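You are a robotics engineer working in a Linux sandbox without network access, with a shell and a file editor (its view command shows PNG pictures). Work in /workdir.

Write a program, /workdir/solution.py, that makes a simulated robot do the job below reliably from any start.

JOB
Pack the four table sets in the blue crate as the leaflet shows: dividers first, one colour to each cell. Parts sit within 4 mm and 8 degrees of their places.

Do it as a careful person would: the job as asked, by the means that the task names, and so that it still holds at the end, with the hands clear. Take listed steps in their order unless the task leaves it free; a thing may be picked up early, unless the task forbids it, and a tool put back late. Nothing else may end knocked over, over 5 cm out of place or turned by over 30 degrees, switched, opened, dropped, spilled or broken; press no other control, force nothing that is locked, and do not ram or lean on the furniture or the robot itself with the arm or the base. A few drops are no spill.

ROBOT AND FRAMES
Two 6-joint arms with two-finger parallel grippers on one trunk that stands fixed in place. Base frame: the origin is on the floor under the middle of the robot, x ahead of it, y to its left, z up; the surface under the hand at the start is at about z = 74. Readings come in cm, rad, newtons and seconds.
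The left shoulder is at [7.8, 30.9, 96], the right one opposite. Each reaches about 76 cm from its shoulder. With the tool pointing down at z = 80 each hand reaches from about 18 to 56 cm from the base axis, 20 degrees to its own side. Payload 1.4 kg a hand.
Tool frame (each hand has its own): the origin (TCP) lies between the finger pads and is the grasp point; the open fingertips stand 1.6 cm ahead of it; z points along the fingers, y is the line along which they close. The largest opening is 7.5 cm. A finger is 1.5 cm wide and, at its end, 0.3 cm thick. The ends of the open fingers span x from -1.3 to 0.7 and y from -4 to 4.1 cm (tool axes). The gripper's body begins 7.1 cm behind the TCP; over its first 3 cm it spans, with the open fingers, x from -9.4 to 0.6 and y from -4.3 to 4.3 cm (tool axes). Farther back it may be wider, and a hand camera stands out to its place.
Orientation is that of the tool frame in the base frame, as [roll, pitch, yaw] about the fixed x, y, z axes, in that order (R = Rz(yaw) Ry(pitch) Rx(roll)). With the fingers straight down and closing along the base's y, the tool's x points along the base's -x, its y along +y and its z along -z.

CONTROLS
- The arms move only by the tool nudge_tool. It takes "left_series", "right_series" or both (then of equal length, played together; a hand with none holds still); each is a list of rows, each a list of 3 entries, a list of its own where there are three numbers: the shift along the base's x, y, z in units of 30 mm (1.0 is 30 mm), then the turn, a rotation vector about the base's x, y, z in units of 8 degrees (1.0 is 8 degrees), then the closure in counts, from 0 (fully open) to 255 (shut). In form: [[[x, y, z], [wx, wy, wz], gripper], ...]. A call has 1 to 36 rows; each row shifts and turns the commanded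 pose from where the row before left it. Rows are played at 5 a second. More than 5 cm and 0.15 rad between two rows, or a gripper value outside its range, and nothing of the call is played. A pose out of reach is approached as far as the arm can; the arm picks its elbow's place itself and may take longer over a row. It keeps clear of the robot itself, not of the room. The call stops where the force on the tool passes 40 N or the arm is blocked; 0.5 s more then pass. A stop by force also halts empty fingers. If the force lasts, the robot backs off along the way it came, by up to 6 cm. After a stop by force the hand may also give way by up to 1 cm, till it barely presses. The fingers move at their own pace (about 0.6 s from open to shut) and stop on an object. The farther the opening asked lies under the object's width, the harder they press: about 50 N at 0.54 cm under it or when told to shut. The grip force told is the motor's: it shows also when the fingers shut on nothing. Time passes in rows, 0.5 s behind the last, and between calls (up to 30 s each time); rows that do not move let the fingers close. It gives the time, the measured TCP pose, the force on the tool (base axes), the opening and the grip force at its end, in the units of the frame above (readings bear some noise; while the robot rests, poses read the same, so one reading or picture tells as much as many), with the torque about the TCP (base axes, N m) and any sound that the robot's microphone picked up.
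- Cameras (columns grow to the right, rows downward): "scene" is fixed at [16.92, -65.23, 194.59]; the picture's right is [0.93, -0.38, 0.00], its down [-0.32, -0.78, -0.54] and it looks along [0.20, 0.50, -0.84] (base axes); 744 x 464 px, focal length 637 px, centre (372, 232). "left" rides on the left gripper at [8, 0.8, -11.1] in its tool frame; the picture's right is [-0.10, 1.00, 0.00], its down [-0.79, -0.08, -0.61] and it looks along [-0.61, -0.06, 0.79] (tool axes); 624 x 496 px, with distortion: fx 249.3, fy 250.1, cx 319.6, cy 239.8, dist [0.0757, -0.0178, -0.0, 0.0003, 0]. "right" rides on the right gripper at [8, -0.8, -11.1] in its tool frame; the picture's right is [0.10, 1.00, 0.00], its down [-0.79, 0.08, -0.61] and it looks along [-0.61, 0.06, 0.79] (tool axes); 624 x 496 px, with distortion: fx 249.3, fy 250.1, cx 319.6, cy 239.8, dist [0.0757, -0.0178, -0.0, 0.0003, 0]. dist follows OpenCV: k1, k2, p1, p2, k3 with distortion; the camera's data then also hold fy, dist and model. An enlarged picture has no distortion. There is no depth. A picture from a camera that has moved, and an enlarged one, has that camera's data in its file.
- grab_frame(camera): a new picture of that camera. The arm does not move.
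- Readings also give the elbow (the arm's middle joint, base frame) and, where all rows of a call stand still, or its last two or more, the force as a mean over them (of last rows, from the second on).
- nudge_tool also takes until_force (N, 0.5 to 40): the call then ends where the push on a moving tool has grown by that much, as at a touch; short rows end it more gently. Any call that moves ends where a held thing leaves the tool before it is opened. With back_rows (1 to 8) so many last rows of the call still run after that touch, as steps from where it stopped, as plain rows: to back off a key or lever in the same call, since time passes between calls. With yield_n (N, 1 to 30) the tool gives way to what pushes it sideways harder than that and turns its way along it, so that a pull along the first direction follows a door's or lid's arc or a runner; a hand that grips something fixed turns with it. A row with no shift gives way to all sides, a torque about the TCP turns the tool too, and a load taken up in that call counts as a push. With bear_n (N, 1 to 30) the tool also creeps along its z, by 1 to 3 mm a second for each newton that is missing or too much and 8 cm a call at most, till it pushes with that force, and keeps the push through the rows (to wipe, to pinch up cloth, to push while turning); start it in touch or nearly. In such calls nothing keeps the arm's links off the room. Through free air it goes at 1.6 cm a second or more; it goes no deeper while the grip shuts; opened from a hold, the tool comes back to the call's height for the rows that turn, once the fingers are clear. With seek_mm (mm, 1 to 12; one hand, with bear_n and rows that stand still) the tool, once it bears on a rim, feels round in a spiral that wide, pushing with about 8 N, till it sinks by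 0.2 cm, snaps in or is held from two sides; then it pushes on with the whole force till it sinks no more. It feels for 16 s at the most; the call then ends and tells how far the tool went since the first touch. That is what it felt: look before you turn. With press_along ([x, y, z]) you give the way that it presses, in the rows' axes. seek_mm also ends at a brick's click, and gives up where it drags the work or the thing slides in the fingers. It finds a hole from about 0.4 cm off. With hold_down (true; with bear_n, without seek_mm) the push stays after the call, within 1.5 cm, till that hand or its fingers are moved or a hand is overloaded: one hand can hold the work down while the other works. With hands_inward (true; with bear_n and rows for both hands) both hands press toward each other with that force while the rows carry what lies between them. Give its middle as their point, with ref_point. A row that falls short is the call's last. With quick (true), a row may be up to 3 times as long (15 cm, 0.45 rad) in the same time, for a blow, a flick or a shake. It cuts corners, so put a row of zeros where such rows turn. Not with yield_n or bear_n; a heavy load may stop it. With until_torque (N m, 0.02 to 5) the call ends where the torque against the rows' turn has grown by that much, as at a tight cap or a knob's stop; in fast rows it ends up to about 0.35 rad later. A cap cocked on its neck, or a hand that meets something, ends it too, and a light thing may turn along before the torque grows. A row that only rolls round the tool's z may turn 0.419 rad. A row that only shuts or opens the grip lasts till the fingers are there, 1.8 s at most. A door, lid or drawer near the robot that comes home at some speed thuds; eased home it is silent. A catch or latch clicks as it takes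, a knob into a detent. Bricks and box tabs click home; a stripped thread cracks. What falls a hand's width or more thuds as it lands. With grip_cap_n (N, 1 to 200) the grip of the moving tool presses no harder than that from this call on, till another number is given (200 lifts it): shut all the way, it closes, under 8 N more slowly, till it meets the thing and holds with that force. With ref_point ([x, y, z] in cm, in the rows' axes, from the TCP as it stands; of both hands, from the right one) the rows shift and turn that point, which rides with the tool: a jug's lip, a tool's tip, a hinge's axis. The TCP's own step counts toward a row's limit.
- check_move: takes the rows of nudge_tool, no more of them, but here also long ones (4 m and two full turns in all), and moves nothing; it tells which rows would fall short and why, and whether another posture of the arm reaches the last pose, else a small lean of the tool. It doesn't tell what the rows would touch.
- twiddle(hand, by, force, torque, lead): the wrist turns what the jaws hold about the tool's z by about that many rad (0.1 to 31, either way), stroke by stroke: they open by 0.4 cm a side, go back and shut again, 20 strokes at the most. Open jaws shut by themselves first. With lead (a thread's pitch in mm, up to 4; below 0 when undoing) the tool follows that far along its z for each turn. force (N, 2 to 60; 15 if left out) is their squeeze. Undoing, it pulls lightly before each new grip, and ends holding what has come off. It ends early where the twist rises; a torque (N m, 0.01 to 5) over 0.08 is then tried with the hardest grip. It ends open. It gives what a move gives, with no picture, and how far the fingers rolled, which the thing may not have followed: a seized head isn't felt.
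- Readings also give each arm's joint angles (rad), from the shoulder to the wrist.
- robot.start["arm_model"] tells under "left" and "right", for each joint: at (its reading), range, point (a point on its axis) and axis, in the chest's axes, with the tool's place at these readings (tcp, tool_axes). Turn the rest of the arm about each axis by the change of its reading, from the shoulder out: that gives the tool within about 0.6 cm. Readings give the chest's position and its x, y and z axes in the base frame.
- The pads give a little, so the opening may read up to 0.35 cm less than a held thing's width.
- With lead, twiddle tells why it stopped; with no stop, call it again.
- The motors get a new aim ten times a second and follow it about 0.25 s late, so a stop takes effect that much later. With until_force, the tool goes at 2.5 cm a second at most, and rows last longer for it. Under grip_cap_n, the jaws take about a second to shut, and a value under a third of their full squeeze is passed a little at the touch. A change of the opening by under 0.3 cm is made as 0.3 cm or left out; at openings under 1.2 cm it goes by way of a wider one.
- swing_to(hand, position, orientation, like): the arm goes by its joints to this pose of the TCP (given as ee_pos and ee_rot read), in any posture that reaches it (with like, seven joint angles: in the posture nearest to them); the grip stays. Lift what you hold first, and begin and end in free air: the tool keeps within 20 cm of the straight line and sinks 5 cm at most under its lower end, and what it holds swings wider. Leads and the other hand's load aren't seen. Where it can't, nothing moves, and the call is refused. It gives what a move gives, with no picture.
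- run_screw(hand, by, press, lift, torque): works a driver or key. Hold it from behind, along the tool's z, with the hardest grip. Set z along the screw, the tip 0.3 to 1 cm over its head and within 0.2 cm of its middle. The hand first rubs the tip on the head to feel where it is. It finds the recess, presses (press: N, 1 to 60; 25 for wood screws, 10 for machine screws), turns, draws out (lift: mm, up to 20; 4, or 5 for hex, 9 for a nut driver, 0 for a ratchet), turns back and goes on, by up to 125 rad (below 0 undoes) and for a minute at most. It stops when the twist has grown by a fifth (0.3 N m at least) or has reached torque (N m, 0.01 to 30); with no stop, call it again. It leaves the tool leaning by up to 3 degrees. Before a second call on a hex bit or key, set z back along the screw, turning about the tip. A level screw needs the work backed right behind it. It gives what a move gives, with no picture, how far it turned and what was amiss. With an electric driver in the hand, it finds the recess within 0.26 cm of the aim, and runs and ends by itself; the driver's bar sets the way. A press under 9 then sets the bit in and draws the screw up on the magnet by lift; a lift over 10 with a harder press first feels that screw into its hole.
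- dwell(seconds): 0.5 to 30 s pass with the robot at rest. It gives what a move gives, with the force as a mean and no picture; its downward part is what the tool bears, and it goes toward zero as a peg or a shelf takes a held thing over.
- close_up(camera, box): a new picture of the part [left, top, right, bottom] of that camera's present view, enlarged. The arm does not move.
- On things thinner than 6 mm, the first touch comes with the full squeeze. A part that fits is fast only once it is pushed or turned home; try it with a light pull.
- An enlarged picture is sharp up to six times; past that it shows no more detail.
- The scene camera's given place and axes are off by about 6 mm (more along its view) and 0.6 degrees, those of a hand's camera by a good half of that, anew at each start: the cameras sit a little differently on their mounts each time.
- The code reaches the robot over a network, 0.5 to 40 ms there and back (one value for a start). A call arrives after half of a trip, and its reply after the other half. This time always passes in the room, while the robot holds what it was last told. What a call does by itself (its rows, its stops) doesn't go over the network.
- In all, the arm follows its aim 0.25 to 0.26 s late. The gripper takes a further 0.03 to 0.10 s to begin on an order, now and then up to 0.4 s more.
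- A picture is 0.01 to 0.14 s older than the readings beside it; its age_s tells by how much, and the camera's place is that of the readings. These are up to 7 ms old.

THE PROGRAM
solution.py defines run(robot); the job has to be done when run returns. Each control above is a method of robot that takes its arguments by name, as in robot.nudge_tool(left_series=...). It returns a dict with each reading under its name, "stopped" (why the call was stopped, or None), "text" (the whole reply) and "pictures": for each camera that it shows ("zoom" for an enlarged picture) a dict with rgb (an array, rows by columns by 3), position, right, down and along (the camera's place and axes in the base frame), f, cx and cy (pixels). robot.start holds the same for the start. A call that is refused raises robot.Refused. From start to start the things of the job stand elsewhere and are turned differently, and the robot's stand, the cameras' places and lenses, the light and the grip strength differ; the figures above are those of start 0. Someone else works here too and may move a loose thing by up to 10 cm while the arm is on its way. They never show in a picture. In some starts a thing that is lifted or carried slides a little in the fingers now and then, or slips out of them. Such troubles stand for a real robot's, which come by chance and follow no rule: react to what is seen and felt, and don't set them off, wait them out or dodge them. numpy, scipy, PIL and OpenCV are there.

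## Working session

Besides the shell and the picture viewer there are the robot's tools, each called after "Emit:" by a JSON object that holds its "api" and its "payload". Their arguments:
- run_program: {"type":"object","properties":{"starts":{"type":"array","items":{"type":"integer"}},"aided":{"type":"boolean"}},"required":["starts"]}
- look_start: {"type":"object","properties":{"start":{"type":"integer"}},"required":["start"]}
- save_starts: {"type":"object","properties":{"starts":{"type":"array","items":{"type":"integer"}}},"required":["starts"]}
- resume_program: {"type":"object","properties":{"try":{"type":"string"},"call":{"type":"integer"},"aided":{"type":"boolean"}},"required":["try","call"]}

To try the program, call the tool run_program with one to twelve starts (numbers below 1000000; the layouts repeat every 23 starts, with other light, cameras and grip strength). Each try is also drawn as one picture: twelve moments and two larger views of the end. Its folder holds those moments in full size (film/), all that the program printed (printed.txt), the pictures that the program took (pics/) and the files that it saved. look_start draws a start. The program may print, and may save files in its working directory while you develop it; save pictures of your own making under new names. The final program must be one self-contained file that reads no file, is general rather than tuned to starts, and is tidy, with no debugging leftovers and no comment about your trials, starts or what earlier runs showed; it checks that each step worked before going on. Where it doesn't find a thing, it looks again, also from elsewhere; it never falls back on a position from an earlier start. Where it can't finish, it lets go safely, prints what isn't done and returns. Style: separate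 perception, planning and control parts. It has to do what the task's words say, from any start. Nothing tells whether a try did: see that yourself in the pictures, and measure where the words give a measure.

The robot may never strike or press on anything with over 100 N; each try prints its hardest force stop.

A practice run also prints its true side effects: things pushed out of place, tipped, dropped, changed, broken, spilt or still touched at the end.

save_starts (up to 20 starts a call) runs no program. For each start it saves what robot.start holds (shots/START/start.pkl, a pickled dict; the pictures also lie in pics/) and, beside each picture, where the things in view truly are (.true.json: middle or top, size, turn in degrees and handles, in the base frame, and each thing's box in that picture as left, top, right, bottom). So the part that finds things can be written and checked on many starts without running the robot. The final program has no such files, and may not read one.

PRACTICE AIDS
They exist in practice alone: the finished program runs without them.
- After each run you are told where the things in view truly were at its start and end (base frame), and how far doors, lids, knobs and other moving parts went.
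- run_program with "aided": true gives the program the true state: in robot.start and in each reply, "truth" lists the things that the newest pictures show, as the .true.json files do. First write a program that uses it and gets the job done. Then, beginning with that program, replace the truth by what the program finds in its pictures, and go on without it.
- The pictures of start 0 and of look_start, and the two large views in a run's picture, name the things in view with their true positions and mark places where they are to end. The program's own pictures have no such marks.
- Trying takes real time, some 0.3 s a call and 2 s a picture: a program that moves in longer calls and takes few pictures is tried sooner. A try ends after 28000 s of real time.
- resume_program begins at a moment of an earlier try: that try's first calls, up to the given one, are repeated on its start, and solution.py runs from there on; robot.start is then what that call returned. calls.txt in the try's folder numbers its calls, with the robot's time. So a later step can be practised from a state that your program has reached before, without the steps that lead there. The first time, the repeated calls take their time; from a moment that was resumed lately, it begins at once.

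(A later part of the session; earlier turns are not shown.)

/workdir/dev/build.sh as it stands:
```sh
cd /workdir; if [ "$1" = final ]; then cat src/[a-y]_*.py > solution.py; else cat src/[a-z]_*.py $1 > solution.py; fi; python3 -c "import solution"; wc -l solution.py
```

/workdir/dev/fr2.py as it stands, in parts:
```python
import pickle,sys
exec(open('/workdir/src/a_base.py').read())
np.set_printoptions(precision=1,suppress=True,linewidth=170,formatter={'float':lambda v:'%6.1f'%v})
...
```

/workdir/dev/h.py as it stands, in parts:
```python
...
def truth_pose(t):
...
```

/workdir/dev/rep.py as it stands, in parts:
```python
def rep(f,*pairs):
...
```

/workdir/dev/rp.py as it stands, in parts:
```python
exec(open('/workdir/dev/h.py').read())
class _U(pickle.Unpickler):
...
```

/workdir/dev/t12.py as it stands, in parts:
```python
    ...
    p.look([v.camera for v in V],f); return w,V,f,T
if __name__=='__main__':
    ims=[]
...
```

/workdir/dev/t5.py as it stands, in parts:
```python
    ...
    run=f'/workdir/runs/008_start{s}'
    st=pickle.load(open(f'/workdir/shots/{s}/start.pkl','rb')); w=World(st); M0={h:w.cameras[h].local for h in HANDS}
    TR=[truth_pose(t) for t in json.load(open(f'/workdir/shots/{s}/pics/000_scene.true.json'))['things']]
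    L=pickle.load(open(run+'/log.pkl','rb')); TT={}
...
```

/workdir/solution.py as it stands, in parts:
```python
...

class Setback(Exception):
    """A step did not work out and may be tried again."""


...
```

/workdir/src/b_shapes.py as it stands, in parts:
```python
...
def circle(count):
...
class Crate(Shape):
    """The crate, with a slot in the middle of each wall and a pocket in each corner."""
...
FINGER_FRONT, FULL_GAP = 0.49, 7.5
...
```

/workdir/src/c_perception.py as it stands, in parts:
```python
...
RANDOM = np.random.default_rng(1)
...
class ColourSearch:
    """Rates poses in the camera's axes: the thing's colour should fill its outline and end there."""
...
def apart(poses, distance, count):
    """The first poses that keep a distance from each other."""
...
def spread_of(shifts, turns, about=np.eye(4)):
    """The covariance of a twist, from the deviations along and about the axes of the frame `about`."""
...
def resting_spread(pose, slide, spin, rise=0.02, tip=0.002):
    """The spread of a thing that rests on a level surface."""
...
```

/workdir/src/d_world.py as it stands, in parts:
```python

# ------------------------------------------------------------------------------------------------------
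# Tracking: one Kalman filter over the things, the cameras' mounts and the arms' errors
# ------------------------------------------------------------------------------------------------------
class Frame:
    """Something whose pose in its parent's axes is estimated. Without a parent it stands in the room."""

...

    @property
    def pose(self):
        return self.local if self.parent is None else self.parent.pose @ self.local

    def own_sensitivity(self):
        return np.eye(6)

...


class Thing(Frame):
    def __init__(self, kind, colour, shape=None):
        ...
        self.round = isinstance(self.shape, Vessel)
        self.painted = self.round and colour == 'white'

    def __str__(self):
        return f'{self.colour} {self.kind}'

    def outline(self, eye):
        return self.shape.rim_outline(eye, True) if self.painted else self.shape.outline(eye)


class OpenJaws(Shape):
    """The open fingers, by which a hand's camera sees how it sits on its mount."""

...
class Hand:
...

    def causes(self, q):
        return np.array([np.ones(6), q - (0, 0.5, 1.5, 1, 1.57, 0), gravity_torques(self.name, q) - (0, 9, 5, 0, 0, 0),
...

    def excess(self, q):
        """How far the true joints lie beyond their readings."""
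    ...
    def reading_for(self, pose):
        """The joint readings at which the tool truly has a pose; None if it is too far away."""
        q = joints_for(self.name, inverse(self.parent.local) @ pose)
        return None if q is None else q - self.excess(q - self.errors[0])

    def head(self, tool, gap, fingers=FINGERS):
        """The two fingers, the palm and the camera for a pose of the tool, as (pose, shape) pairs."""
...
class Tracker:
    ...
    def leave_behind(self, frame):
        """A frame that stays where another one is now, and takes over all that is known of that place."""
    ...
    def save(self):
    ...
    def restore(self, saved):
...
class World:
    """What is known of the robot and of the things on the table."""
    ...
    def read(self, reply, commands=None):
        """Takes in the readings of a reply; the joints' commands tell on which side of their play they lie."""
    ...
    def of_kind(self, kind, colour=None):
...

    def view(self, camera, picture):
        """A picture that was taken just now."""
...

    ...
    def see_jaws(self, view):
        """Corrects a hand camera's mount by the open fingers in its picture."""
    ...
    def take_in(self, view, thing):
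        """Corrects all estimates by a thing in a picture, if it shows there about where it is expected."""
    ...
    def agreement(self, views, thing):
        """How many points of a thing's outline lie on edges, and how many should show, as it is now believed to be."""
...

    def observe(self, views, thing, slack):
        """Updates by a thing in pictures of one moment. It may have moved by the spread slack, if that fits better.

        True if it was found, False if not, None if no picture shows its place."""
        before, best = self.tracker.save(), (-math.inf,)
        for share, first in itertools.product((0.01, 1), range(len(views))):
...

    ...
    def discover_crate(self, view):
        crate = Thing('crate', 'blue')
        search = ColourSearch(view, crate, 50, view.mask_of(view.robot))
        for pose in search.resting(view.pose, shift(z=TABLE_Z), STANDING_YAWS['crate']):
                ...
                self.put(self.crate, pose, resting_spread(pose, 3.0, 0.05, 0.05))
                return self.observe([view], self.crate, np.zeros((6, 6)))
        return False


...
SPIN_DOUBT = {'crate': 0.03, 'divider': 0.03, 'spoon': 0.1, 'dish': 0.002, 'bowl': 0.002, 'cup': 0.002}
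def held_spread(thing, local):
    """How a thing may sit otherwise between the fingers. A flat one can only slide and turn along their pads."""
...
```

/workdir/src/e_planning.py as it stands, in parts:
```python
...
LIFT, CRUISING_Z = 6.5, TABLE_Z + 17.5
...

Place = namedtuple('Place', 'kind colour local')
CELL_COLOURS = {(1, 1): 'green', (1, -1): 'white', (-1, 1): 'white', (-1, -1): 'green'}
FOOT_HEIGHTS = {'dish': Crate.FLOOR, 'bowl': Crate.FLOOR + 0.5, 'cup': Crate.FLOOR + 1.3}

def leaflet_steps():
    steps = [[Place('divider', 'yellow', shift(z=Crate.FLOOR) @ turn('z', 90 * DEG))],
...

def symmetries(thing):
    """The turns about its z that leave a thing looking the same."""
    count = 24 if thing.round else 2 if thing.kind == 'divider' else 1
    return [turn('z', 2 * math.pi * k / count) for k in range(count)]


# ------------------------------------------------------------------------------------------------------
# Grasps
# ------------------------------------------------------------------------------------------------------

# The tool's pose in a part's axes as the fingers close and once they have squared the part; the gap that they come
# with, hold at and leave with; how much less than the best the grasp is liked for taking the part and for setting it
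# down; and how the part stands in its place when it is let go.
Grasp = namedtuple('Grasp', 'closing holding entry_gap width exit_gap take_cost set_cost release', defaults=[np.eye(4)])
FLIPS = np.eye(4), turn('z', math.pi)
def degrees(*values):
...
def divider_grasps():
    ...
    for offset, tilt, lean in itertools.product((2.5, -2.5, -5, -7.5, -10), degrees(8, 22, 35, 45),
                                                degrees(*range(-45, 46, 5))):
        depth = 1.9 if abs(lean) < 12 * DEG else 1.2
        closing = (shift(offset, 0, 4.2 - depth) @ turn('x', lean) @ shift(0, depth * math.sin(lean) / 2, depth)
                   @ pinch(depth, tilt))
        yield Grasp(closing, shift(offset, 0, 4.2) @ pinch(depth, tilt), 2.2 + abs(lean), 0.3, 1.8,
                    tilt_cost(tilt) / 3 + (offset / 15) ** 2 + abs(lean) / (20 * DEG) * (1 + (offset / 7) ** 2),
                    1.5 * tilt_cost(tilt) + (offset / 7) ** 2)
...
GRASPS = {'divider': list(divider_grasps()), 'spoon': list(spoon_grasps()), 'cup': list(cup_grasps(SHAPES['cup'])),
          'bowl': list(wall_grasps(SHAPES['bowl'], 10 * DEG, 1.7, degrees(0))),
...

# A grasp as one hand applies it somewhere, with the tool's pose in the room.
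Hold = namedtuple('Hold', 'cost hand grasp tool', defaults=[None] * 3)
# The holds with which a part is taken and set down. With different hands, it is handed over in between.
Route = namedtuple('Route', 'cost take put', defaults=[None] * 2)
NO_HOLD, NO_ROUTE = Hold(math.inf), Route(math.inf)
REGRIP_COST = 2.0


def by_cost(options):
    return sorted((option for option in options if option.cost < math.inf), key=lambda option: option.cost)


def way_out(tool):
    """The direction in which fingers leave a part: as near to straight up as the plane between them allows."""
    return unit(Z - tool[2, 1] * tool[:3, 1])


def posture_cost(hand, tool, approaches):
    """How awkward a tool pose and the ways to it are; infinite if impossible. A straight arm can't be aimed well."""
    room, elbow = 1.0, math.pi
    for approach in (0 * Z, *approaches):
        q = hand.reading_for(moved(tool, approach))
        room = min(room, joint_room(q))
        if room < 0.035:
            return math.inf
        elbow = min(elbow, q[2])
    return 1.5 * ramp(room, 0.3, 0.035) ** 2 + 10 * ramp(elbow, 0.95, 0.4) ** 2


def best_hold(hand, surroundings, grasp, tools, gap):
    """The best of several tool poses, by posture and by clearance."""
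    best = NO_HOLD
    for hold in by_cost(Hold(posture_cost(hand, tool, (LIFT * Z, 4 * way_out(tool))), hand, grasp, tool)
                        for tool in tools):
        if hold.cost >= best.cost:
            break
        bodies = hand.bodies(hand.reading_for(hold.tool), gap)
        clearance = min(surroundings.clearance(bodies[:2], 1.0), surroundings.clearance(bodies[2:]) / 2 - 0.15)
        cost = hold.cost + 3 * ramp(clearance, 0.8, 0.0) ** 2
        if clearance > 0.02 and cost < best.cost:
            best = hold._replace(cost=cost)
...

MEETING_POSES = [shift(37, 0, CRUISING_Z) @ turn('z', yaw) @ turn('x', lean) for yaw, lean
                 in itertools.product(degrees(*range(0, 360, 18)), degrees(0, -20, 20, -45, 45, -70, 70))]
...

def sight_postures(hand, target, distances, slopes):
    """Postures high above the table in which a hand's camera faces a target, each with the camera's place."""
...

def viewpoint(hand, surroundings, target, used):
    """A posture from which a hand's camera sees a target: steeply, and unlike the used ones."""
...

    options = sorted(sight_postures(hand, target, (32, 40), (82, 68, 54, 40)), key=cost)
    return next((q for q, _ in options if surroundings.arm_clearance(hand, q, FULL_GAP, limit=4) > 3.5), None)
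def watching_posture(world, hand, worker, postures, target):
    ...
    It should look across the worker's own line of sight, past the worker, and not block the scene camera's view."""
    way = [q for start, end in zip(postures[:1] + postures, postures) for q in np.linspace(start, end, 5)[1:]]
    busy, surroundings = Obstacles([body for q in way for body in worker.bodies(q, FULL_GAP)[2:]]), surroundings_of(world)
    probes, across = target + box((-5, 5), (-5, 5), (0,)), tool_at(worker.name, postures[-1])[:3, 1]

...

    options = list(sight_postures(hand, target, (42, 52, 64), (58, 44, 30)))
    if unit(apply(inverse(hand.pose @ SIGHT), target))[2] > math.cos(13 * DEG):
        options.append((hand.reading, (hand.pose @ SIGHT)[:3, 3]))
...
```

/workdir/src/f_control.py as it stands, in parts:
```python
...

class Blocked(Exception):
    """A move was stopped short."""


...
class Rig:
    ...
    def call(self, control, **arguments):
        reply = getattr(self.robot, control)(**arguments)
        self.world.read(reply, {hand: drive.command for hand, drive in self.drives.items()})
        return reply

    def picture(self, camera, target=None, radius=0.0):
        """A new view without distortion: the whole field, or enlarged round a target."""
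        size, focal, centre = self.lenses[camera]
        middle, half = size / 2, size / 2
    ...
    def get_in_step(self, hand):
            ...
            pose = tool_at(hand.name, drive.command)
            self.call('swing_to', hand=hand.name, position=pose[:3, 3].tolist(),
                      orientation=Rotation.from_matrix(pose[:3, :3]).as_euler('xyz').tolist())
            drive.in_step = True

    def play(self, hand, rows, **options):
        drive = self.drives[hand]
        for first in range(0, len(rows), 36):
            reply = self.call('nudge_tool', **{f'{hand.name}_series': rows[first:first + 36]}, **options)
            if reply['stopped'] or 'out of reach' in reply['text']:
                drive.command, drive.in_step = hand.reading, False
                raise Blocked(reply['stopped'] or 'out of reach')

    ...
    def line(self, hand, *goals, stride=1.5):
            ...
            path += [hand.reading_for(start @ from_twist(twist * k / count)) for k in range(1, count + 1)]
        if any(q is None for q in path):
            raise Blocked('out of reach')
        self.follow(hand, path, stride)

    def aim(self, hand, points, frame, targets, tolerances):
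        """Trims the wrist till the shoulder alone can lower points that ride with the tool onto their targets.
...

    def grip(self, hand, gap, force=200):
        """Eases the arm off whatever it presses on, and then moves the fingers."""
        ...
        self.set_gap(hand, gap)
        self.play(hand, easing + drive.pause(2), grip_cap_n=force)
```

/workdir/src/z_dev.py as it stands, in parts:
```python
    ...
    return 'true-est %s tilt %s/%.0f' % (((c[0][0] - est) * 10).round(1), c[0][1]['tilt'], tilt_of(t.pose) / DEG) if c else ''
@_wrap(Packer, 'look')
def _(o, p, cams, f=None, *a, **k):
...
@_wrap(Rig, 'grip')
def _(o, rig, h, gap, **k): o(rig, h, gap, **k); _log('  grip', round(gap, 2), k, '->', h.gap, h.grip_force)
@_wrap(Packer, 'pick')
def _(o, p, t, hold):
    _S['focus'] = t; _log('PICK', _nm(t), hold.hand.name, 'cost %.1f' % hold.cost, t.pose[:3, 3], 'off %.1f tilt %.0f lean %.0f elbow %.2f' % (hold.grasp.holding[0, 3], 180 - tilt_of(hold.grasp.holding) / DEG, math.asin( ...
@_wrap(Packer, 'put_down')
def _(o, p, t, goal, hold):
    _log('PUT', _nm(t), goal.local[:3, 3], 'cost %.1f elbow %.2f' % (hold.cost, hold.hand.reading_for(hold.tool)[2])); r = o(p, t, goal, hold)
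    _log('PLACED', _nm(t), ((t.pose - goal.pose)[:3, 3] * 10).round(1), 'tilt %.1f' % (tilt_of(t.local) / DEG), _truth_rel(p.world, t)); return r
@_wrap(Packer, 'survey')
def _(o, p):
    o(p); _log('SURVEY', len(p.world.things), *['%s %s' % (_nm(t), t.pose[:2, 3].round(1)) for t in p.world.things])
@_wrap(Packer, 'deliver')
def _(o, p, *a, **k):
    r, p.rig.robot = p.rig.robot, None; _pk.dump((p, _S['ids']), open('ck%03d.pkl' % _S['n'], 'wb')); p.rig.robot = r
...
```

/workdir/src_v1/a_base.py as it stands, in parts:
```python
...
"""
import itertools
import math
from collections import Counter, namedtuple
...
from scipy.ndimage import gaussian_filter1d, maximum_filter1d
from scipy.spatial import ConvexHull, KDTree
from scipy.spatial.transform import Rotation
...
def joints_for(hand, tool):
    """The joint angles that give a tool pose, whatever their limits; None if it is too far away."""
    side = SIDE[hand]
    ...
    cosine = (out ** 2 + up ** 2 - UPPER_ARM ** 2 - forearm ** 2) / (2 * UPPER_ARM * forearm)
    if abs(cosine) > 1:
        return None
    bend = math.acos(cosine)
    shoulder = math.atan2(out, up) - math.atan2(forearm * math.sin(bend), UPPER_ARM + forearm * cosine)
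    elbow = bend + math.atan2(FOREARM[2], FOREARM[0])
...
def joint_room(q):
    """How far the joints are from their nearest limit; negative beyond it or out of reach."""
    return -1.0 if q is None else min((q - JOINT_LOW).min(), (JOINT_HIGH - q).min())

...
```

```bash
cd /workdir && cp -r src src_v2 && cat > /tmp/e.py <<'E'
exec(open('/workdir/dev/rep.py').read())
rep('a_base.py','import itertools\n','import functools\nimport itertools\n',
'''    """The joint angles that give a tool pose, whatever their limits; None if it is too far away."""''',
'''    """The joint angles that give a tool pose, whatever their limits. If it is too far away, the arm is straight."""''',
'''    if abs(cosine) > 1:
        return None
    bend = math.acos(cosine)
''','''    bend = math.acos(min(1.0, max(-1.0, cosine)))
''',
'''negative beyond it or out of reach."""
    return -1.0 if q is None else min(''','''negative beyond it."""
    return min(''')
rep('d_world.py','''has a pose; None if it is too far away."""''','''has a pose."""''',
'return None if q is None else q - self.excess','return q - self.excess',
'''        self.painted = self.round and colour == 'white'
''','''        self.painted = self.round and colour == 'white'
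        self.grasp = None

    @property
    def holder(self):
        return self.parent if isinstance(self.parent, Hand) else None

    @property
    def middle(self):
        return apply(self.pose, self.shape.middle)
''')
s=open('/workdir/src/e_planning.py').read()
a=s.index('# A grasp as one hand applies it'); b=s.index('# ----',s.index('MEETING_POSES = '))
s=s[:a]+'''# A grasp as one hand applies it somewhere, with the tool's pose in the room.
Hold = namedtuple('Hold', 'cost hand grasp tool', defaults=[None] * 3)
# The holds with which a part is taken and then set down at a stop. With different hands, it is handed over.
Route = namedtuple('Route', 'cost take put stop', defaults=[None] * 3)
# A handover: the pose of the giver's tool in the room, that of the taker's on the part, and the taker's next hold.
Meeting = namedtuple('Meeting', 'giving taking put')
NO_HOLD, NO_ROUTE = Hold(math.inf), Route(math.inf)
REGRIP_COST = 2.0
MEETING_POSES = [shift(37, 0, CRUISING_Z) @ turn('z', yaw) @ turn('x', lean) for yaw, lean
                 in itertools.product(degrees(*range(0, 360, 18)), degrees(0, -20, 20, -45, 45, -70, 70))]


def by_cost(options):
    return sorted((option for option in options if option[0] < math.inf), key=lambda option: option[0])


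def way_out(tool):
    """The direction in which fingers leave a part: as near to straight up as the plane between them allows."""
    return unit(Z - tool[2, 1] * tool[:3, 1])


def way_up(thing, tool):
    """The direction in which a part is drawn from its place."""
    return Z if thing.round else way_out(tool)


def posture_cost(hand, tool, approaches):
    """How awkward a tool pose and the ways to it are; infinite if impossible. A straight arm can't be aimed well."""
    room, elbow = 1.0, math.pi
    for approach in (0 * Z, *approaches):
        q = hand.reading_for(moved(tool, approach))
        room, elbow = min(room, joint_room(q)), min(elbow, q[2])
        if room < 0.035:
            return math.inf
    return 1.5 * ramp(room, 0.3, 0.035) ** 2 + 10 * ramp(elbow, 0.95, 0.4) ** 2


class Router:
    """Plans how one thing gets from where it is to a goal."""

    def __init__(self, world, thing):
        self.hands, self.thing, self.spins = list(world.hands.values()), thing, symmetries(thing)
        self.surroundings = surroundings_of(world, [thing])
        self.grasps = sorted(GRASPS[thing.kind], key=lambda grasp: grasp.take_cost + grasp.set_cost)

    def best_route(self, goal, rests):
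        """The route to a goal, or to one of some rests if it pays to get a new grasp there."""
        best = self.direct(self.thing, goal)
        for rest in rests if best.cost > 2 * REGRIP_COST else ():
            limit = min(best.cost, 50) - REGRIP_COST
            first = self.direct(self.thing, rest, 0.1, Route(limit))
            second = self.direct(rest, goal, 1.0, Route(limit - first.cost))
            if second.take:
                best = first._replace(cost=first.cost + second.cost + REGRIP_COST)
        return self.from_hand_to_hand(goal, best) if self.thing.kind == 'divider' else best

    def direct(self, start, goal, care=1.0, best=NO_ROUTE):
        """The best route with one grasp, if it beats the best so far; care tells how much accuracy matters."""
        for grasp, hand in itertools.product(self.grasps, self.hands):
            if grasp.take_cost + care * grasp.set_cost < best.cost:
                take = self.taking(hand, grasp, start)
                if take.cost + care * grasp.set_cost < best.cost:
                    put = self.setting(hand, grasp, goal, care)
                    if take.cost + put.cost < best.cost:
                        best = Route(take.cost + put.cost, take, put, goal)
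        return best

    def from_hand_to_hand(self, goal, best):
        """The best route with a handover, if it beats the best so far."""
        for giver, taker in itertools.permutations(self.hands):
            takes = by_cost(self.taking(giver, grasp, self.thing) for grasp in self.grasps
                            if grasp.take_cost + REGRIP_COST < best.cost)
            puts = self.receivable(taker, goal) if takes else []
            for take in takes:
                meeting = self.meeting(giver, take.grasp.holding,
                                       [put for put in puts if take.cost + put.cost + REGRIP_COST < best.cost])
                if meeting:
                    best = Route(take.cost + meeting.put.cost + REGRIP_COST, take, meeting.put, goal)
        return best

    def taking(self, hand, grasp, start):
        if start is self.thing and start.holder:
            held = hand is start.holder and grasp is start.grasp
            return Hold(grasp.take_cost, hand, grasp, hand.pose) if held else NO_HOLD
        tools = [start.pose @ spin @ grasp.closing for spin in self.spins]
        return self.best_hold(hand, grasp, tools, grasp.entry_gap, grasp.take_cost)

    def setting(self, hand, grasp, goal, care=1.0):
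        tools = [goal.pose @ spin @ grasp.release @ grasp.holding for spin in self.spins]
        return self.best_hold(hand, grasp, tools, grasp.exit_gap, care * grasp.set_cost)

    def best_hold(self, hand, grasp, tools, gap, grasp_cost):
        """The best of several tool poses, by posture and by clearance."""
        best, clear = NO_HOLD, self.surroundings.clearance
        for cost, tool in by_cost((posture_cost(hand, tool, (LIFT * way_up(self.thing, tool), 4 * way_out(tool))), tool)
                                  for tool in tools):
            if cost + grasp_cost >= best.cost:
                break
            bodies = hand.bodies(hand.reading_for(tool), gap)
            clearance = min(clear(bodies[:2], 1.0), clear(bodies[2:]) / 2 - 0.15)
            cost += grasp_cost + 3 * ramp(clearance, 0.8, 0.0) ** 2
            if clearance > 0.02 and cost < best.cost:
                best = Hold(cost, hand, grasp, tool)
        return best

    def receivable(self, taker, goal):
        """The holds at a goal whose grasps suit a thing that the other hand holds fast."""
        return by_cost(self.setting(taker, grasp, goal) for grasp in self.grasps
                       if np.allclose(grasp.closing, grasp.holding))

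    def meeting(self, giver, holding, puts):
        """The handover for the first of some holds that allows one; holding is the giver's pose on the thing."""
        given = Obstacles(giver.head(shift(z=200) @ holding, 2.0))
        for put, spin in itertools.product(puts, self.spins):
            grips = {giver: holding, put.hand: spin @ put.grasp.holding}
            if given.clearance(put.hand.head(shift(z=200) @ grips[put.hand], put.grasp.entry_gap), 4.0) < 3.5:
                continue
            for _, pose in by_cost((self.meeting_cost(pose, grips), pose) for pose in MEETING_POSES):
                one, other = (hand.bodies(hand.reading_for(pose @ grip), 2.0) for hand, grip in grips.items())
                if min(Obstacles(one).clearance(other, 4.0), self.surroundings.clearance(one + other, 4.0)) > 3:
                    return Meeting(pose @ holding, grips[put.hand], put)
        return None

    @staticmethod
    def meeting_cost(pose, grips):
        cost = 0.3 * tilt_of(pose)
        for hand, grip in grips.items():
            if cost < math.inf:
                cost += posture_cost(hand, pose @ grip, [LIFT * way_out(pose @ grip)])
        return cost


'''+s[b:]
a=s.index('def sight_postures'); b=s.index('def viewpoint')
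s=s[:a]+'''@functools.cache
def high_postures(name):
    """A stock of postures high above the table, each with the frame of its line of sight."""
    postures = RANDOM.uniform((-1.3, -0.5, 0.7, 0.3, 0.5, -1.8), (1.1, 0.9, 2.3, 1.33, 2.65, 1.8), (25000, 6))
    tools = np.array([tool_at(name, q) for q in postures])
    high = tools[:, 2, 3] > CRUISING_Z
    return postures[high], tools[high] @ SIGHT


def sight_postures(hand, target, distances, aside):
    """Readings at which a hand's camera has a target at most an angle aside, each with the camera's place."""
    postures, eyes = high_postures(hand.name)
    seen = np.einsum('nji,nj->ni', eyes[:, :3, :3], target - eyes[:, :3, 3])
    facing = (abs(unit(seen)[:, :2]) < np.sin([5 * DEG, aside])).all(axis=1)
    facing &= (distances[0] < seen[:, 2]) & (seen[:, 2] < distances[1])
    return [(q - hand.excess(q), eye[:3, 3]) for q, eye in zip(postures[facing], eyes[facing])]


'''+s[b:]
open('/workdir/src/e_planning.py','w').write(s)
rep('e_planning.py','sight_postures(hand, target, (32, 40), (82, 68, 54, 40))','sight_postures(hand, target, (29, 42), 14 * DEG)',
'list(sight_postures(hand, target, (42, 52, 64), (58, 44, 30)))','sight_postures(hand, target, (36, 65), 25 * DEG)',
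'''    if unit(apply(inverse(hand.pose @ SIGHT), target))[2] > math.cos(13 * DEG):''',
'''    if (abs(unit(apply(inverse(hand.pose @ SIGHT), target)) - Z) < (0.2, 0.55, 0.2)).all():''',
'''    way = [q for start, end in zip(postures[:1] + postures, postures) for q in np.linspace(start, end, 5)[1:]]
    busy, surroundings = Obstacles([body for q in way for body in worker.bodies(q, FULL_GAP)[2:]]), surroundings_of(world)
''','''    way = [q for start, end in zip([worker.reading] + postures, postures) for q in np.linspace(start, end, 5)]
    busy = Obstacles([body for q in way for body in worker.bodies(q, FULL_GAP)[2:]])
    surroundings = surroundings_of(world)
''',
'''                                                degrees(*range(-45, 46, 5))):
        depth = 1.9 if abs(lean) < 12 * DEG else 1.2
''','''                                                degrees(*np.arange(-25, 26, 2.5))):
        depth = 1.9 if abs(lean) < 12 * DEG else 1.4
''',
'''abs(lean) / (20 * DEG) * (1 + (offset / 7) ** 2),''','''(lean / (6 * DEG)) ** 2,''',
'''def symmetries(thing):
    """The turns about its z that leave a thing looking the same."""
    count = 24 if thing.round else 2 if thing.kind == 'divider' else 1
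    return [turn('z', 2 * math.pi * k / count) for k in range(count)]
''','''def symmetries(thing):
    """The turns about its z that leave a thing looking the same."""
    count = 24 if thing.round else 2 if thing.kind == 'divider' else 1
    return [turn('z', 2 * math.pi * k / count) for k in range(count)]


def misfit(thing, place):
    """How far a thing is off a place, as a share of what the job allows."""
    offset = inverse(place.pose) @ thing.pose
    distance = np.linalg.norm(apply(offset, thing.shape.middle) - thing.shape.middle)
    angle = min(np.linalg.norm(rotation_vector(offset @ spin)) for spin in symmetries(thing))
    return max(distance / ALLOWED_DISTANCE, (tilt_of(offset) if thing.round else angle) / ALLOWED_ANGLE)
''',
'''Place = namedtuple('Place', 'kind colour local')
''','''ALLOWED_DISTANCE, ALLOWED_ANGLE = 0.4, 8 * DEG
''',
s[s.index('def leaflet_steps'):s.index('def symmetries')],
'''class Place(Frame):
    def __init__(self, crate, kind, colour, local):
        super().__init__(local, crate)
        self.kind, self.colour, self.attempts = kind, colour, 0


def leaflet_steps(crate):
    """The places to be filled, step by step."""
    steps = [[Place(crate, 'divider', 'yellow', shift(z=Crate.FLOOR) @ turn('z', 90 * DEG))],
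             [Place(crate, 'divider', 'red', shift(z=Crate.FLOOR))]]
    for kind, height in FOOT_HEIGHTS.items():
        steps.append([Place(crate, kind, colour, shift(x * Crate.CELL, y * Crate.CELL, height))
                      for (x, y), colour in CELL_COLOURS.items()])
    steps.append([Place(crate, 'spoon', colour,
                        shift(x * Crate.POCKET, y * Crate.POCKET, Crate.FLOOR) @ turn('z', math.atan2(y, x)))
                  for (x, y), colour in CELL_COLOURS.items()])
    return steps


''')
rep('f_control.py','''class Blocked(Exception):
    """A move was stopped short."""
''','''class Setback(Exception):
    """A move or a step did not work out. It may be tried again."""
''',
'''        reply = getattr(self.robot, control)(**arguments)
''','''        try:
            reply = getattr(self.robot, control)(**arguments)
        except self.robot.Refused as refusal:
            for drive in self.drives.values():
                drive.in_step = False
            raise Setback(f'{control} was refused: {refusal}') from refusal
''',
'''            self.call('swing_to', hand=hand.name, position=pose[:3, 3].tolist(),
                      orientation=Rotation.from_matrix(pose[:3, :3]).as_euler('xyz').tolist())
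''','''            with contextlib.suppress(Setback):
                self.call('swing_to', hand=hand.name, position=pose[:3, 3].tolist(),
                          orientation=Rotation.from_matrix(pose[:3, :3]).as_euler('xyz').tolist())
''',
'''raise Blocked(reply['stopped'] or 'out of reach')''','''raise Setback(f'the {hand.name} arm was stopped: ' + (reply['stopped'] or 'out of reach'))''',
'''        if any(q is None for q in path):
            raise Blocked('out of reach')
''','')
rep('a_base.py','import functools\n','import contextlib\nimport functools\n')
E
python3 /tmp/e.py
cat > src/g_task.py <<'E'


# ======================================================================================================
# TASK
# ======================================================================================================

class Scout:
    """Takes the arms through free air, and keeps the world up to date with what their cameras see."""

    def __init__(self, world, rig):
        self.world, self.rig = world, rig
        self.used = {name: [] for name in HANDS}
        self.clues = []

    def travel(self, hand, q, gap=None):
        if gap is not None:
            self.rig.set_gap(hand, gap)
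        load = self.world.load_of(hand)
        surroundings = surroundings_of(self.world, [load], [self.world.other(hand)])
        self.rig.fly(hand, plan_path(hand, surroundings, q, max(gap or 0, hand.gap), load))

    def park(self, hand, outward=60):
        if np.linalg.norm(hand.reading - folded(outward)) > 0.1:
            self.travel(hand, folded(outward))

    def make_room(self, worker, tools, target):
        """Has the other arm stand clear of a worker's way through some tool poses, with its camera on a target."""
        watcher = self.world.other(worker)
        q = watching_posture(self.world, watcher, worker, [worker.reading_for(tool) for tool in tools], target)
        if q is not watcher.reading:
            self.travel(watcher, q, FULL_GAP)

    def look(self, cameras, subject=None, target=None, radius=17.0):
        """Takes pictures and updates all that they show. Gives them, and whether the subject was found."""
        world = self.world
        views = [self.rig.picture(camera, subject.middle if subject else target, radius) for camera in cameras]
        if world.observe(views, world.crate) is False and world.relocate_crate(views):
            raise Setback('the crate has been moved')
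        for thing, view in itertools.product(world.things, views):
            if thing not in (subject, world.crate):
                world.take_in(view, thing)
        return views, subject and world.observe(views, subject)

    def confirm(self, thing, *camera_sets):
        """Looks at a thing until it is seen. If it never is, it counts as lost."""
        if not any(self.look(cameras, thing)[1] for cameras in camera_sets):
            self.lose(thing)
            raise Setback(f'the {thing} is not where it was')

    def lose(self, thing):
        self.clues.insert(0, thing.middle)
        self.world.things.remove(thing)

    def find_crate(self):
        for name in HANDS:
            self.world.see_jaws(self.rig.picture(name))
        for name, q in lookouts():
            hand = self.world.hands[name]
            self.park(self.world.other(hand), 20)
            self.travel(hand, q)
            if self.world.discover_crate(self.rig.picture(name)):
                return
        raise Setback('the crate was not found')

    def scan(self, name, spots):
        """Views of spots on the table, each from a new posture of a hand, and one by the scene camera.

        Each comes with its camera's pose relative to the crate, which outlasts later corrections."""
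        world, hand, records = self.world, self.world.hands[name], []
        self.park(world.other(hand))
        for spot in spots:
            q = viewpoint(hand, surroundings_of(world), spot, self.used[name])
            if q is not None:
                self.used[name].append(q)
                self.travel(hand, q, FULL_GAP)
                view, = self.look([name])[0]
                world.see_jaws(view)
                records.append((view, inverse(world.crate.pose) @ view.pose))
        view, = self.look(['scene'], target=np.mean(spots, axis=0) + 3 * Z, radius=20)[0]
        return records + [(view, inverse(world.crate.pose) @ view.pose)]

    def discover(self, records, wanted):
        for view, local in records:
            view.pose = self.world.crate.pose @ local
        self.world.discover([view for view, _ in records], wanted)

    def survey(self, wanted):
        """Learns each arm's errors from views of the crate, and finds the parts beside it."""
        crate, records = self.world.crate, []
        for name, side in SIDE.items():
            self.scan(name, [crate.pose[:3, 3]] * 3)
            records += self.scan(name, crate.pose[:3, 3] + SURVEY_SPOTS * (1, side, 1))
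        self.discover(records, wanted)

    def search(self, wanted):
        """Looks for missing parts: where they were last seen, near their like, and then all over the table."""
        world = self.world
        centres = self.clues + [thing.middle for kind, _ in world.missing(wanted) for thing in world.of_kind(kind)]
        centres += [world.crate.middle + y * Y for y in (-35, 35, 0)]
        self.clues = []
        for area in apart(np.array([shift(x, y, TABLE_Z) for x, y, _ in centres]), 12, 6):
            if world.missing(wanted):
                self.discover(self.scan('left' if area[1, 3] > 0 else 'right', apply(area, 4 * circle(3))), wanted)


SURVEY_SPOTS = np.array([(0, 20, 0), (6, 32, 0), (-8, 38, 0), (0, 44, 0)])
CAMERAS = ('scene',) + HANDS


class Handler:
    """Takes parts and sets them down."""

    def __init__(self, world, rig, scout):
        self.world, self.rig, self.scout = world, rig, scout
        self.vacated = []

    def pick(self, thing, hold):
        """Takes a thing from where it stands, or from the other hand."""
        hand, grasp, rig, giver = hold.hand, hold.grasp, self.rig, thing.holder
        reach = inverse(thing.pose) @ hold.tool
        self.scout.travel(hand, hand.reading_for(moved(hold.tool, 4 * way_out(hold.tool))), grasp.entry_gap)
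        if giver:
            self.scout.look(HANDS, thing)
        else:
            self.scout.confirm(thing, [hand.name], CAMERAS)
        tool = thing.pose @ reach
        rig.line(hand, moved(tool, 2.5 * way_out(tool)), moved(tool, 0.4 * way_out(tool)))
        self.scout.look([hand.name] + ['scene'] * (not thing.round), thing)
        tips = apply(thing.pose @ reach, [Z])
        rig.aim(hand, [Z], np.eye(4), tips, (0.1, 0.1, 0.1))
        rig.lower(hand, Z, tips[0, 2], 0.12)
        rig.grip(hand, 0)
        if hand.empty:
            raise Setback(f'the fingers missed the {thing}')
        if giver:
            rig.grip(giver, thing.grasp.exit_gap)
            self.attach(thing, hold, reach)
            rig.withdraw(giver)
        else:
            self.attach(thing, hold, reach)
            rig.line(hand, moved(tool, LIFT * way_up(thing, tool)))

    def attach(self, thing, hold, reach):
        """Believes a thing to be held from now on, squared by the fingers; reach is where the tool was to be on it."""
        hand, thing.grasp = hold.hand, hold.grasp
        miss = twist_between(hand.pose, thing.pose @ reach)
        held = from_twist(miss * (1, 0, 1, 0, 1, 0)) @ inverse(hold.grasp.holding)
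        if thing.parent is None:
            self.vacated.append((thing.kind, self.world.tracker.leave_behind(thing)))
        self.world.put(thing, hand.pose @ held, held_spread(thing, held), hand)

    def check_hold(self, thing, cameras):
        """Sees how a thing now sits in the fingers."""
        if thing.holder.empty:
            raise Setback(f'the {thing} has left the fingers')
        self.scout.look(cameras, thing)

    def hand_over(self, thing, goal):
        """Passes a thing to the other hand. Gives the hold with which that one will set it down at a goal."""
        giver, taker = thing.holder, self.world.other(thing.holder)
        self.check_hold(thing, [giver.name, 'scene'])
        router = Router(self.world, thing)
        meeting = router.meeting(giver, inverse(thing.local), router.receivable(taker, goal))
        if meeting is None:
            raise Setback(f'the {thing} cannot be handed over')
        self.scout.make_room(giver, [meeting.giving], meeting.giving[:3, 3])
        self.scout.travel(giver, giver.reading_for(meeting.giving))
        self.check_hold(thing, HANDS)
        self.pick(thing, meeting.put._replace(tool=thing.pose @ meeting.taking))
        self.scout.make_room(taker, [meeting.put.tool], goal.pose[:3, 3] + 4 * Z)
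        return meeting.put

    def put_down(self, thing, goal, hold):
        hand, grasp = hold.hand, hold.grasp
        seat = min((Frame(spin @ grasp.release, goal) for spin in symmetries(thing)),
                   key=lambda seat: np.linalg.norm(twist_between(tool_for(thing, seat.pose), hold.tool)[3:]))
        self.scout.travel(hand, hand.reading_for(tool_for(thing, seat.pose, LIFT)))
        self.check_hold(thing, [hand.name] if thing.round else HANDS)
        {'divider': self.insert_divider, 'spoon': self.insert_spoon}.get(thing.kind, self.set_vessel)(thing, seat)
        self.rig.grip(hand, grasp.exit_gap)
        pose = seat.pose @ inverse(grasp.release)
        self.world.put(thing, pose, resting_spread(pose, 0.25, SPIN_DOUBT[thing.kind], 0.08, 0.04), goal.parent)
        self.rig.withdraw(hand)
        self.scout.confirm(thing, HANDS, CAMERAS)

    def dip(self, thing, seat, points, targets, tolerances, depth):
        """Aims points of a held thing at targets in a seat's axes, and lowers the first by a depth past its target."""
        held = apply(thing.local, points)
        self.rig.aim(thing.holder, held, seat.pose, np.array(targets), tolerances)
        self.rig.lower(thing.holder, held[0], apply(seat.pose, targets[0])[2] - depth, 0.12 + 0.4 * depth)

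    def insert_divider(self, thing, seat):
        """Dips the near end into its slot, sets it against the wall, and lets the far end down into its own slot."""
        hand, rim = thing.holder, Crate.HEIGHT - Crate.FLOOR
        toward = np.sign(seat.pose[:3, 0] @ (arm_base(hand.name) - seat.pose[:3, 3]))
        ends = np.array([12.7 * toward * X, -12.7 * toward * X])

        def hold_ends_at(near, far, past):
            slanted = seat.pose @ shift(past * toward) @ turn('y', toward * (far - near) / 25.4)
            self.rig.line(hand, tool_for(thing, slanted, (near + far) / 2), stride=0.7)

        def ends_in_slots(depth):
            self.check_hold(thing, CAMERAS)
            return [z < rim - depth and abs(y) < 0.4 for _, y, z in apply(inverse(seat.pose) @ thing.pose, ends)]

        near_in = False
        for aside in (0, 0, 0, 0.15, -0.15, 0):
            if not near_in:
                hold_ends_at(rim + 0.5, rim + 2.3, -0.2)
                self.check_hold(thing, CAMERAS)
                self.dip(thing, seat, ends, ends + (-0.2 * toward, aside, rim),
                         [(0.12, 0.045, 0.1), (9, 0.12, 99)], 0.8)
                near_in, _ = ends_in_slots(0.3)
            if near_in:
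                hold_ends_at(rim - 1.1, rim + 0.45, 0.15)
                self.dip(thing, seat, ends[::-1], ends[::-1] + [(0.25 * toward, aside, rim), (0, 0, rim - 1.5)],
                         [(0.2, 0.045, 0.1), (9, 0.15, 99)], 0.8)
                near_in, far_in = ends_in_slots(0.3)
                if near_in and far_in:
                    hold_ends_at(-0.5, -0.5, 0)
                    if all(ends_in_slots(rim - 1.0)):
                        return
        raise Setback(f'the {thing} does not go into its slots')

    def insert_spoon(self, thing, seat):
        hand, rim = thing.holder, Crate.POCKET_TOP - Crate.FLOOR
        for x, y in ((0, 0), (0, 0), (0.25, 0), (-0.25, 0), (0, 0.25), (0, -0.25)):
            self.rig.line(hand, tool_for(thing, seat.pose, rim + 0.7))
            self.check_hold(thing, CAMERAS)
            self.dip(thing, seat, [0 * Z], [(x, y, rim)], (0.06, 0.06, 0.1), 1.0)
            if (inverse(seat.pose) @ thing.pose)[2, 3] < rim - 0.5:
                self.rig.line(hand, tool_for(thing, seat.pose, 1.8), tool_for(thing, seat.pose, -0.1), stride=0.7)
                return
        raise Setback(f'the {thing} does not go into its pocket')

    def set_vessel(self, thing, seat):
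        self.rig.line(thing.holder, tool_for(thing, seat.pose, 5.5), tool_for(thing, seat.pose, 0.8))
        self.check_hold(thing, HANDS)
        self.dip(thing, seat, [0 * Z], [0 * Z], (0.08, 0.08, 0.1), 0.15)

    def get_clear(self):
        """Takes both hands into free air after a setback, and forgets a thing that has left the fingers."""
        self.rig.call('dwell', seconds=1.0)
        for hand in self.world.hands.values():
            load = self.world.load_of(hand)
            if load and hand.empty:
                self.scout.lose(load)
            elif not load and hand.grip_force > 10:
                self.rig.grip(hand, min(FULL_GAP, hand.gap + 1.5))
            if hand.pose[2, 3] < CRUISING_Z - 2:
                self.rig.line(hand, moved(hand.pose, LIFT * (Z if load else way_out(hand.pose))))


def tool_for(thing, pose, height=0.0):
    """The tool's pose that holds a thing at some height above a pose."""
    return moved(pose @ inverse(thing.local), height * Z)


class Packer:
    """Works through the leaflet until every place is seen to be filled."""
    ATTEMPTS = 6

    def __init__(self, robot):
        self.world = World(robot.start)
        self.rig = Rig(robot, self.world)
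        self.scout = Scout(self.world, self.rig)
        self.handler = Handler(self.world, self.rig, self.scout)
        self.steps, self.latest = [], None

    @property
    def places(self):
        return [place for step in self.steps for place in step]

    @property
    def wanted(self):
        return Counter((place.kind, place.colour) for place in self.places)

    def attempt(self, action, *arguments):
        """Runs an action. After a setback, says so and gets the hands clear. True if it worked."""
        try:
            action(*arguments)
            return True
        except Setback as setback:
            print(f'Setback: {setback}.')
        for _ in range(3):
            with contextlib.suppress(Setback):
                self.handler.get_clear()
                break
        return False

    def occupant(self, place):
        """The thing that sits well enough in a place. The one just set down has to leave a margin."""
        limit = 0.68 if place is self.latest and place.attempts < 3 else 0.95
        return next((thing for thing in self.world.of_kind(place.kind, place.colour)
                     if not thing.holder and misfit(thing, place) < limit), None)

    def open_places(self):
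        """The empty places of the first step that has any."""
        return next(filter(None, ([place for place in step if not self.occupant(place)] for step in self.steps)), [])

    def choose(self, places):
        """The thing to move next and its place: one in hand or misplaced first, and else the hardest one."""
        packed, pairs = [self.occupant(place) for place in self.places], []
        for colour in dict.fromkeys(place.colour for place in places):
            own = [place for place in places if place.colour == colour]
            things = [thing for thing in self.world.of_kind(own[0].kind, colour) if thing not in packed]
            pairs += cheapest_pairs(self.world, things, own)
        return max(pairs, key=lambda pair: (bool(pair.thing.holder), bool(pair.thing.parent), pair.cost), default=None)

    def rests_for(self, thing):
        """The free places where a thing can stand for a while."""
        if thing.kind == 'spoon':
            rests = [Frame(place.local @ flip, place.parent) for place in self.steps[-1] for flip in FLIPS]
        else:
            rests = [rest for kind, rest in self.handler.vacated if thing.round and kind in ('dish', 'bowl')]
        others = [other.pose[:2, 3] for other in self.world.things if not other.holder]
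        return [rest for rest in rests
                if np.linalg.norm(rest.pose[:2, 3] - others, axis=1).min() > (10 if thing.round else 2)]

    def deliver(self, thing, goal):
        """Takes a thing to a goal, by way of a rest or of the other hand where that is safer."""
        for rests in (self.rests_for(thing), []):
            _, take, put, stop = Router(self.world, thing).best_route(goal, rests)
            if take is None:
                raise Setback(f'the {thing} is out of reach')
            self.scout.make_room(take.hand, [hold.tool for hold in (take, put) if hold.hand is take.hand],
                                 stop.pose[:3, 3] + 4 * Z)
            if not thing.holder:
                self.handler.pick(thing, take)
            if put.hand is not take.hand:
                put = self.handler.hand_over(thing, stop)
            self.handler.put_down(thing, stop, put)
            if stop is goal:
                return

    def fill_one(self, places):
        if self.world.missing(self.wanted) and not any(thing.holder for thing in self.world.things):
            self.scout.search(self.wanted)
        pair = self.choose(places)
        self.latest = pair.place if pair else places[0]
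        self.latest.attempts += 1
        if pair is None:
            raise Setback(f'a {places[0].colour} {places[0].kind} was not found')
        self.deliver(pair.thing, pair.place)

    def get_bearings(self):
        self.scout.find_crate()
        self.steps = leaflet_steps(self.world.crate)
        self.scout.survey(self.wanted)

    def stand_back(self):
        for hand in sorted(self.world.hands.values(), key=lambda hand: -hand.pose[2, 3]):
            self.scout.park(hand, 20)

    def pack(self):
        if not any(self.attempt(self.get_bearings) for _ in range(3)):
            print('Nothing is packed: the crate was not found.')
            return
        while (places := self.open_places()) and max(place.attempts for place in places) < self.ATTEMPTS:
            self.attempt(self.fill_one, places)
        self.attempt(self.stand_back)
        left = [f'{place.colour} {place.kind}' for place in self.places if not self.occupant(place)]
        print('Not packed: ' + ', '.join(left) + '.' if left else 'All parts are packed.')


def run(robot):
    Packer(robot).pack()
E
cat > /tmp/e.py <<'E'
exec(open('/workdir/dev/rep.py').read())
rep('e_planning.py','''# ------------------------------------------------------------------------------------------------------
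# Postures to look from''','''Pair = namedtuple('Pair', 'cost thing place')


def cheapest_pairs(world, things, places):
    """Shares like things out among their places. One that is at a place already stays there."""
    costs = np.zeros((len(things), len(places)))
    for (i, thing), (j, place) in itertools.product(enumerate(things), enumerate(places)):
        there = np.linalg.norm((thing.pose - place.pose)[:2, 3]) < 4
        costs[i, j] = -30 if there else min(12, Router(world, thing).direct(thing, place).cost)
    return [Pair(costs[i, j], things[i], places[j]) for i, j in zip(*linear_sum_assignment(costs))]


# ------------------------------------------------------------------------------------------------------
# Postures to look from''')
rep('a_base.py','from scipy.spatial import ConvexHull','from scipy.optimize import linear_sum_assignment\nfrom scipy.spatial import ConvexHull')
rep('f_control.py','''    def aim(self, hand''','''    def withdraw(self, hand):
        """Draws open fingers off a part."""
        self.line(hand, moved(hand.pose, 5 * way_out(hand.pose)))

    def aim(self, hand''','def grip(self, hand, gap, force=200):','def grip(self, hand, gap):',', grip_cap_n=force)',')',
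'def play(self, hand, rows, **options):','def play(self, hand, rows):',']}, **options)',']})')
rep('d_world.py','''    def causes(self, q):''','''    @property
    def empty(self):
        """Whether the fingers are shut on nothing."""
        return self.gap < 0.08

    def causes(self, q):''',
'''    def view(self, camera, picture):''','''    def missing(self, wanted):
        """What is not known of the wanted numbers for each kind and colour."""
        return wanted - Counter((thing.kind, thing.colour) for thing in self.things)

    def load_of(self, hand):
        return next((thing for thing in self.things if thing.parent is hand), None)

    def other(self, hand):
        return next(other for other in self.hands.values() if other is not hand)

    def view(self, camera, picture):''',
'''    def observe(self, views, thing, slack):
        """Updates by a thing in pictures of one moment. It may have moved by the spread slack, if that fits better.

        True if it was found, False if not, None if no picture shows its place."""
''','''    def observe(self, views, thing):
        """Updates by a thing in pictures of one moment. It may have moved a little, if that fits better.

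        True if it was found, False if not, None if no picture shows its place."""
        slack = (held_spread(thing, thing.local) if thing.holder
                 else resting_spread(thing.pose, 0.5, SPIN_DOUBT[thing.kind], 0.05, 0.005))
''',
'''                return self.observe([view], self.crate, np.zeros((6, 6)))
        return False
''','''                return self.observe([view], self.crate)
        return False

    def relocate_crate(self, views):
        """Whether pictures show the crate somewhere else than it was believed to be. If so, it is believed there."""
        before, middle, matched = self.tracker.save(), self.crate.middle, self.agreement(views, self.crate)[0]
        for view in views:
            if (self.discover_crate(view) and self.observe(views, self.crate)
                    and self.agreement(views, self.crate)[0] > 1.5 * matched):
                return np.linalg.norm(self.crate.middle - middle) > 1.5
            self.tracker.restore(before)
        return False
''',
'''search = ColourSearch(view, crate, 50, view''','''search = ColourSearch(view, crate, view.pose[2, 3] - TABLE_Z, view''')
rep('z_dev.py',"@_wrap(Packer, 'look')","@_wrap(Scout, 'look')","@_wrap(Packer, 'pick')","@_wrap(Handler, 'pick')","@_wrap(Packer, 'put_down')","@_wrap(Handler, 'put_down')",
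'''@_wrap(Packer, 'survey')
def _(o, p):
    o(p); _log('SURVEY', len(p.world.things), *['%s %s' % (_nm(t), t.pose[:2, 3].round(1)) for t in p.world.things])
@_wrap(Packer, 'deliver')
''','''@_wrap(Scout, 'discover')
def _(o, p, r, wanted):
    old = list(p.world.things); o(p, r, wanted); _log('FOUND', len(p.world.things), *['%s %s' % (_nm(t), t.pose[:3, 3].round(1)) for t in p.world.things if t not in old], 'MISSING', dict(p.world.missing(wanted)))
@_wrap(Setback, '__init__')
def _(o, e, *a): o(e, *a); _log('SETBACK', *a)
@_wrap(Packer, 'stand_back')
def _(o, p):
    o(p); _log('FINAL', *['%s%s:%.2f/%d' % (q.colour[0], q.kind[:3], min([misfit(t, q) for t in p.world.of_kind(q.kind, q.colour)] + [99]), q.attempts) for q in p.places])
@_wrap(Packer, 'fill_one')
''',
'''def _(o, rig, h, gap, **k): o(rig, h, gap, **k); _log('  grip', round(gap, 2), k,''','''def _(o, rig, h, gap): o(rig, h, gap); _log('  grip', round(gap, 2),''',
"'tilt %.1f' % (tilt_of(t.local) / DEG),","'tilt %.1f misfit %.2f' % (tilt_of(t.local) / DEG, misfit(t, goal)),")
E
python3 /tmp/e.py; cat > dev/x1.py <<'E'
_ls=leaflet_steps
@_wrap(Packer,'open_places')
def _(o,p): return [q for q in o(p) if q.kind=='divider']
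E
sh dev/build.sh
cat > dev/t6.py <<'E'
exec(open('/workdir/dev/h.py').read())
def truth_world(s):
    st=pickle.load(open(f'/workdir/shots/{s}/start.pkl','rb')); w=World(st)
    for t in json.load(open(f'/workdir/shots/{s}/pics/000_scene.true.json'))['things']:
        k,c,T=truth_pose(t); w.put(Thing(k,c),T,spread_of(.1,.01))
    w.crate=w.things[0]
    y=w.of_kind('divider','yellow')[0].pose@turn('z',90*DEG)
    if y[0,0]<0: y=y@turn('z',math.pi)
    for k,c,T in [('bowl',c,y@shift(a,b)) for c,a,b in(('white',-22,9.5),('green',-9.8,9.5),('green',-22,-2.3),('white',-9.8,-2.3))]+[('spoon',c,y@shift(a,-12.8)) for c,a in(('white',-23.85),('green',-18.25),('white',-12.65),('green',-7.05))]+[('cup','green',shift(*(a*w.of_kind('cup','white')[0].pose[:3,3]+(1-a)*w.of_kind('cup','white')[1].pose[:3,3]))) for a in(1/3,2/3)]:
        if all(np.linalg.norm(t.pose[:3,3]-T[:3,3])>5 for t in w.of_kind(k,c)): w.put(Thing(k,c),T,spread_of(.1,.01))
    return w
def gs(h): return '(o%.0f t%.0f l%.0f e%.2f)'%(h.grasp.holding[0,3],180-tilt_of(h.grasp.holding)/DEG,abs(math.asin(h.tool[2,1]))/DEG,h.hand.reading_for(h.tool)[2])
def packer(w):
    p=Packer.__new__(Packer); p.world=w; p.steps=leaflet_steps(w.crate); p.latest=None; p.handler=Handler(w,None,None); return p
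if __name__=='__main__':
  for s in map(int,sys.argv[1:]):
    w=truth_world(s); t0=time.time(); out=''; p=packer(w)
    while (pl:=p.open_places()):
        _,t,g=p.choose(pl); c=Router(w,t).best_route(g,p.rests_for(t))
        out+=' %s%s%.1f'%(t.kind[0],c.take.hand.name[0].upper() if c.take else '',c.cost)+'/R'*(c.stop is not g)
        if t.kind=='divider': out+=gs(c.take)+('H'+gs(c.put))*(c.put.hand is not c.take.hand)
        elif t.kind=='spoon' and c.take: out+='E'*(c.take.grasp.width>3)
        p.handler.vacated.append((t.kind,Frame(t.pose))); w.put(t,g.pose,spread_of(.1,.01),w.crate)
    print(s,w.crate.pose[:2,3].round(),out,'%.0fs'%(time.time()-t0),flush=True)
E
(python3 dev/t6.py 1 2 7 > /tmp/a.txt &  python3 dev/t6.py 12 16 3 > /tmp/b.txt; wait; cat /tmp/a.txt /tmp/b.txt)
```

```text
2160 solution.py
1 [44. 27.]  dR3.8(o-10 t45 l0 e0.98)H(o-6 t8 l0 e1.78) dR5.0(o-10 t45 l7 e0.93)H(o-6 t8 l0 e2.02) dL0.1 dL0.1 dL0.1 dL0.1 bL0.0 bL0.0 bL0.0 bL0.0 cL3.8 cL1.5 cL1.2 cL0.7 sR3.1/R sR3.2 sL1.3 sL1.0 5s
2 [51.  7.]  dR6.6(o-3 t35 l10 e0.83) dR10.7(o-8 t22 l15 e0.67) dL0.2 dL0.1 dL0.1 dL0.1 bL8.0 bR0.9 bL0.0 bR0.0 cL1.4 cL1.3 cL1.2 cL1.1 sR5.4/RE sR4.5/R sR1.3 sR0.2 7s
7 [50. 27.]  dR8.6(o-10 t45 l7 e0.75)H(o-6 t8 l0 e1.48) dR12.1(o-10 t45 l15 e0.68)H(o-6 t8 l0 e1.76) dL0.1 dL0.1 dL0.1 dL0.1 bL0.4 bL0.0 bL0.0 bL0.0 cL5.7/R cL3.4/R cL2.9 cL1.1 sR7.3/RE sL3.8E sL3.6 sL2.0 7s
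12 [44. 17.]  dR3.5(o-5 t35 l2 e1.04) dR5.2(o-5 t45 l7 e0.92) dL0.1 dL0.1 dL0.1 dL0.1 bR0.9 bL0.0 bL0.0 bL0.0 cL1.1 cL0.8 cL0.7 cL0.3 sL3.2 sL3.0 sR2.4 sR0.9 5s
16 [54. 27.]  dR6.8(o-10 t45 l5 e0.81)H(o-6 t8 l0 e1.10) dR9.2(o-10 t45 l12 e0.74)H(o-6 t8 l0 e1.46) dL0.1 dL0.1 dL0.1 dL0.1 bL0.3 bL0.0 bL0.0 bL0.0 cL5.7/R cL3.4/R cL2.9 cL1.1 sR8.9/RE sL5.8E sL3.2 sL3.2 7s
3 [40.  7.]  dR0.2(o-3 t8 l0 e1.33) dR0.6(o-3 t8 l2 e1.15) dL0.1 dL0.1 dL0.1 dL0.1 bL0.0 bL0.0 bR0.0 bR0.0 cL0.7 cL0.3 cL0.3 cL0.1 sR4.3/R sR3.2 sR2.4 sR0.0 4s
```

```bash
cd /workdir && sh dev/build.sh
```

```text
2160 solution.py
```

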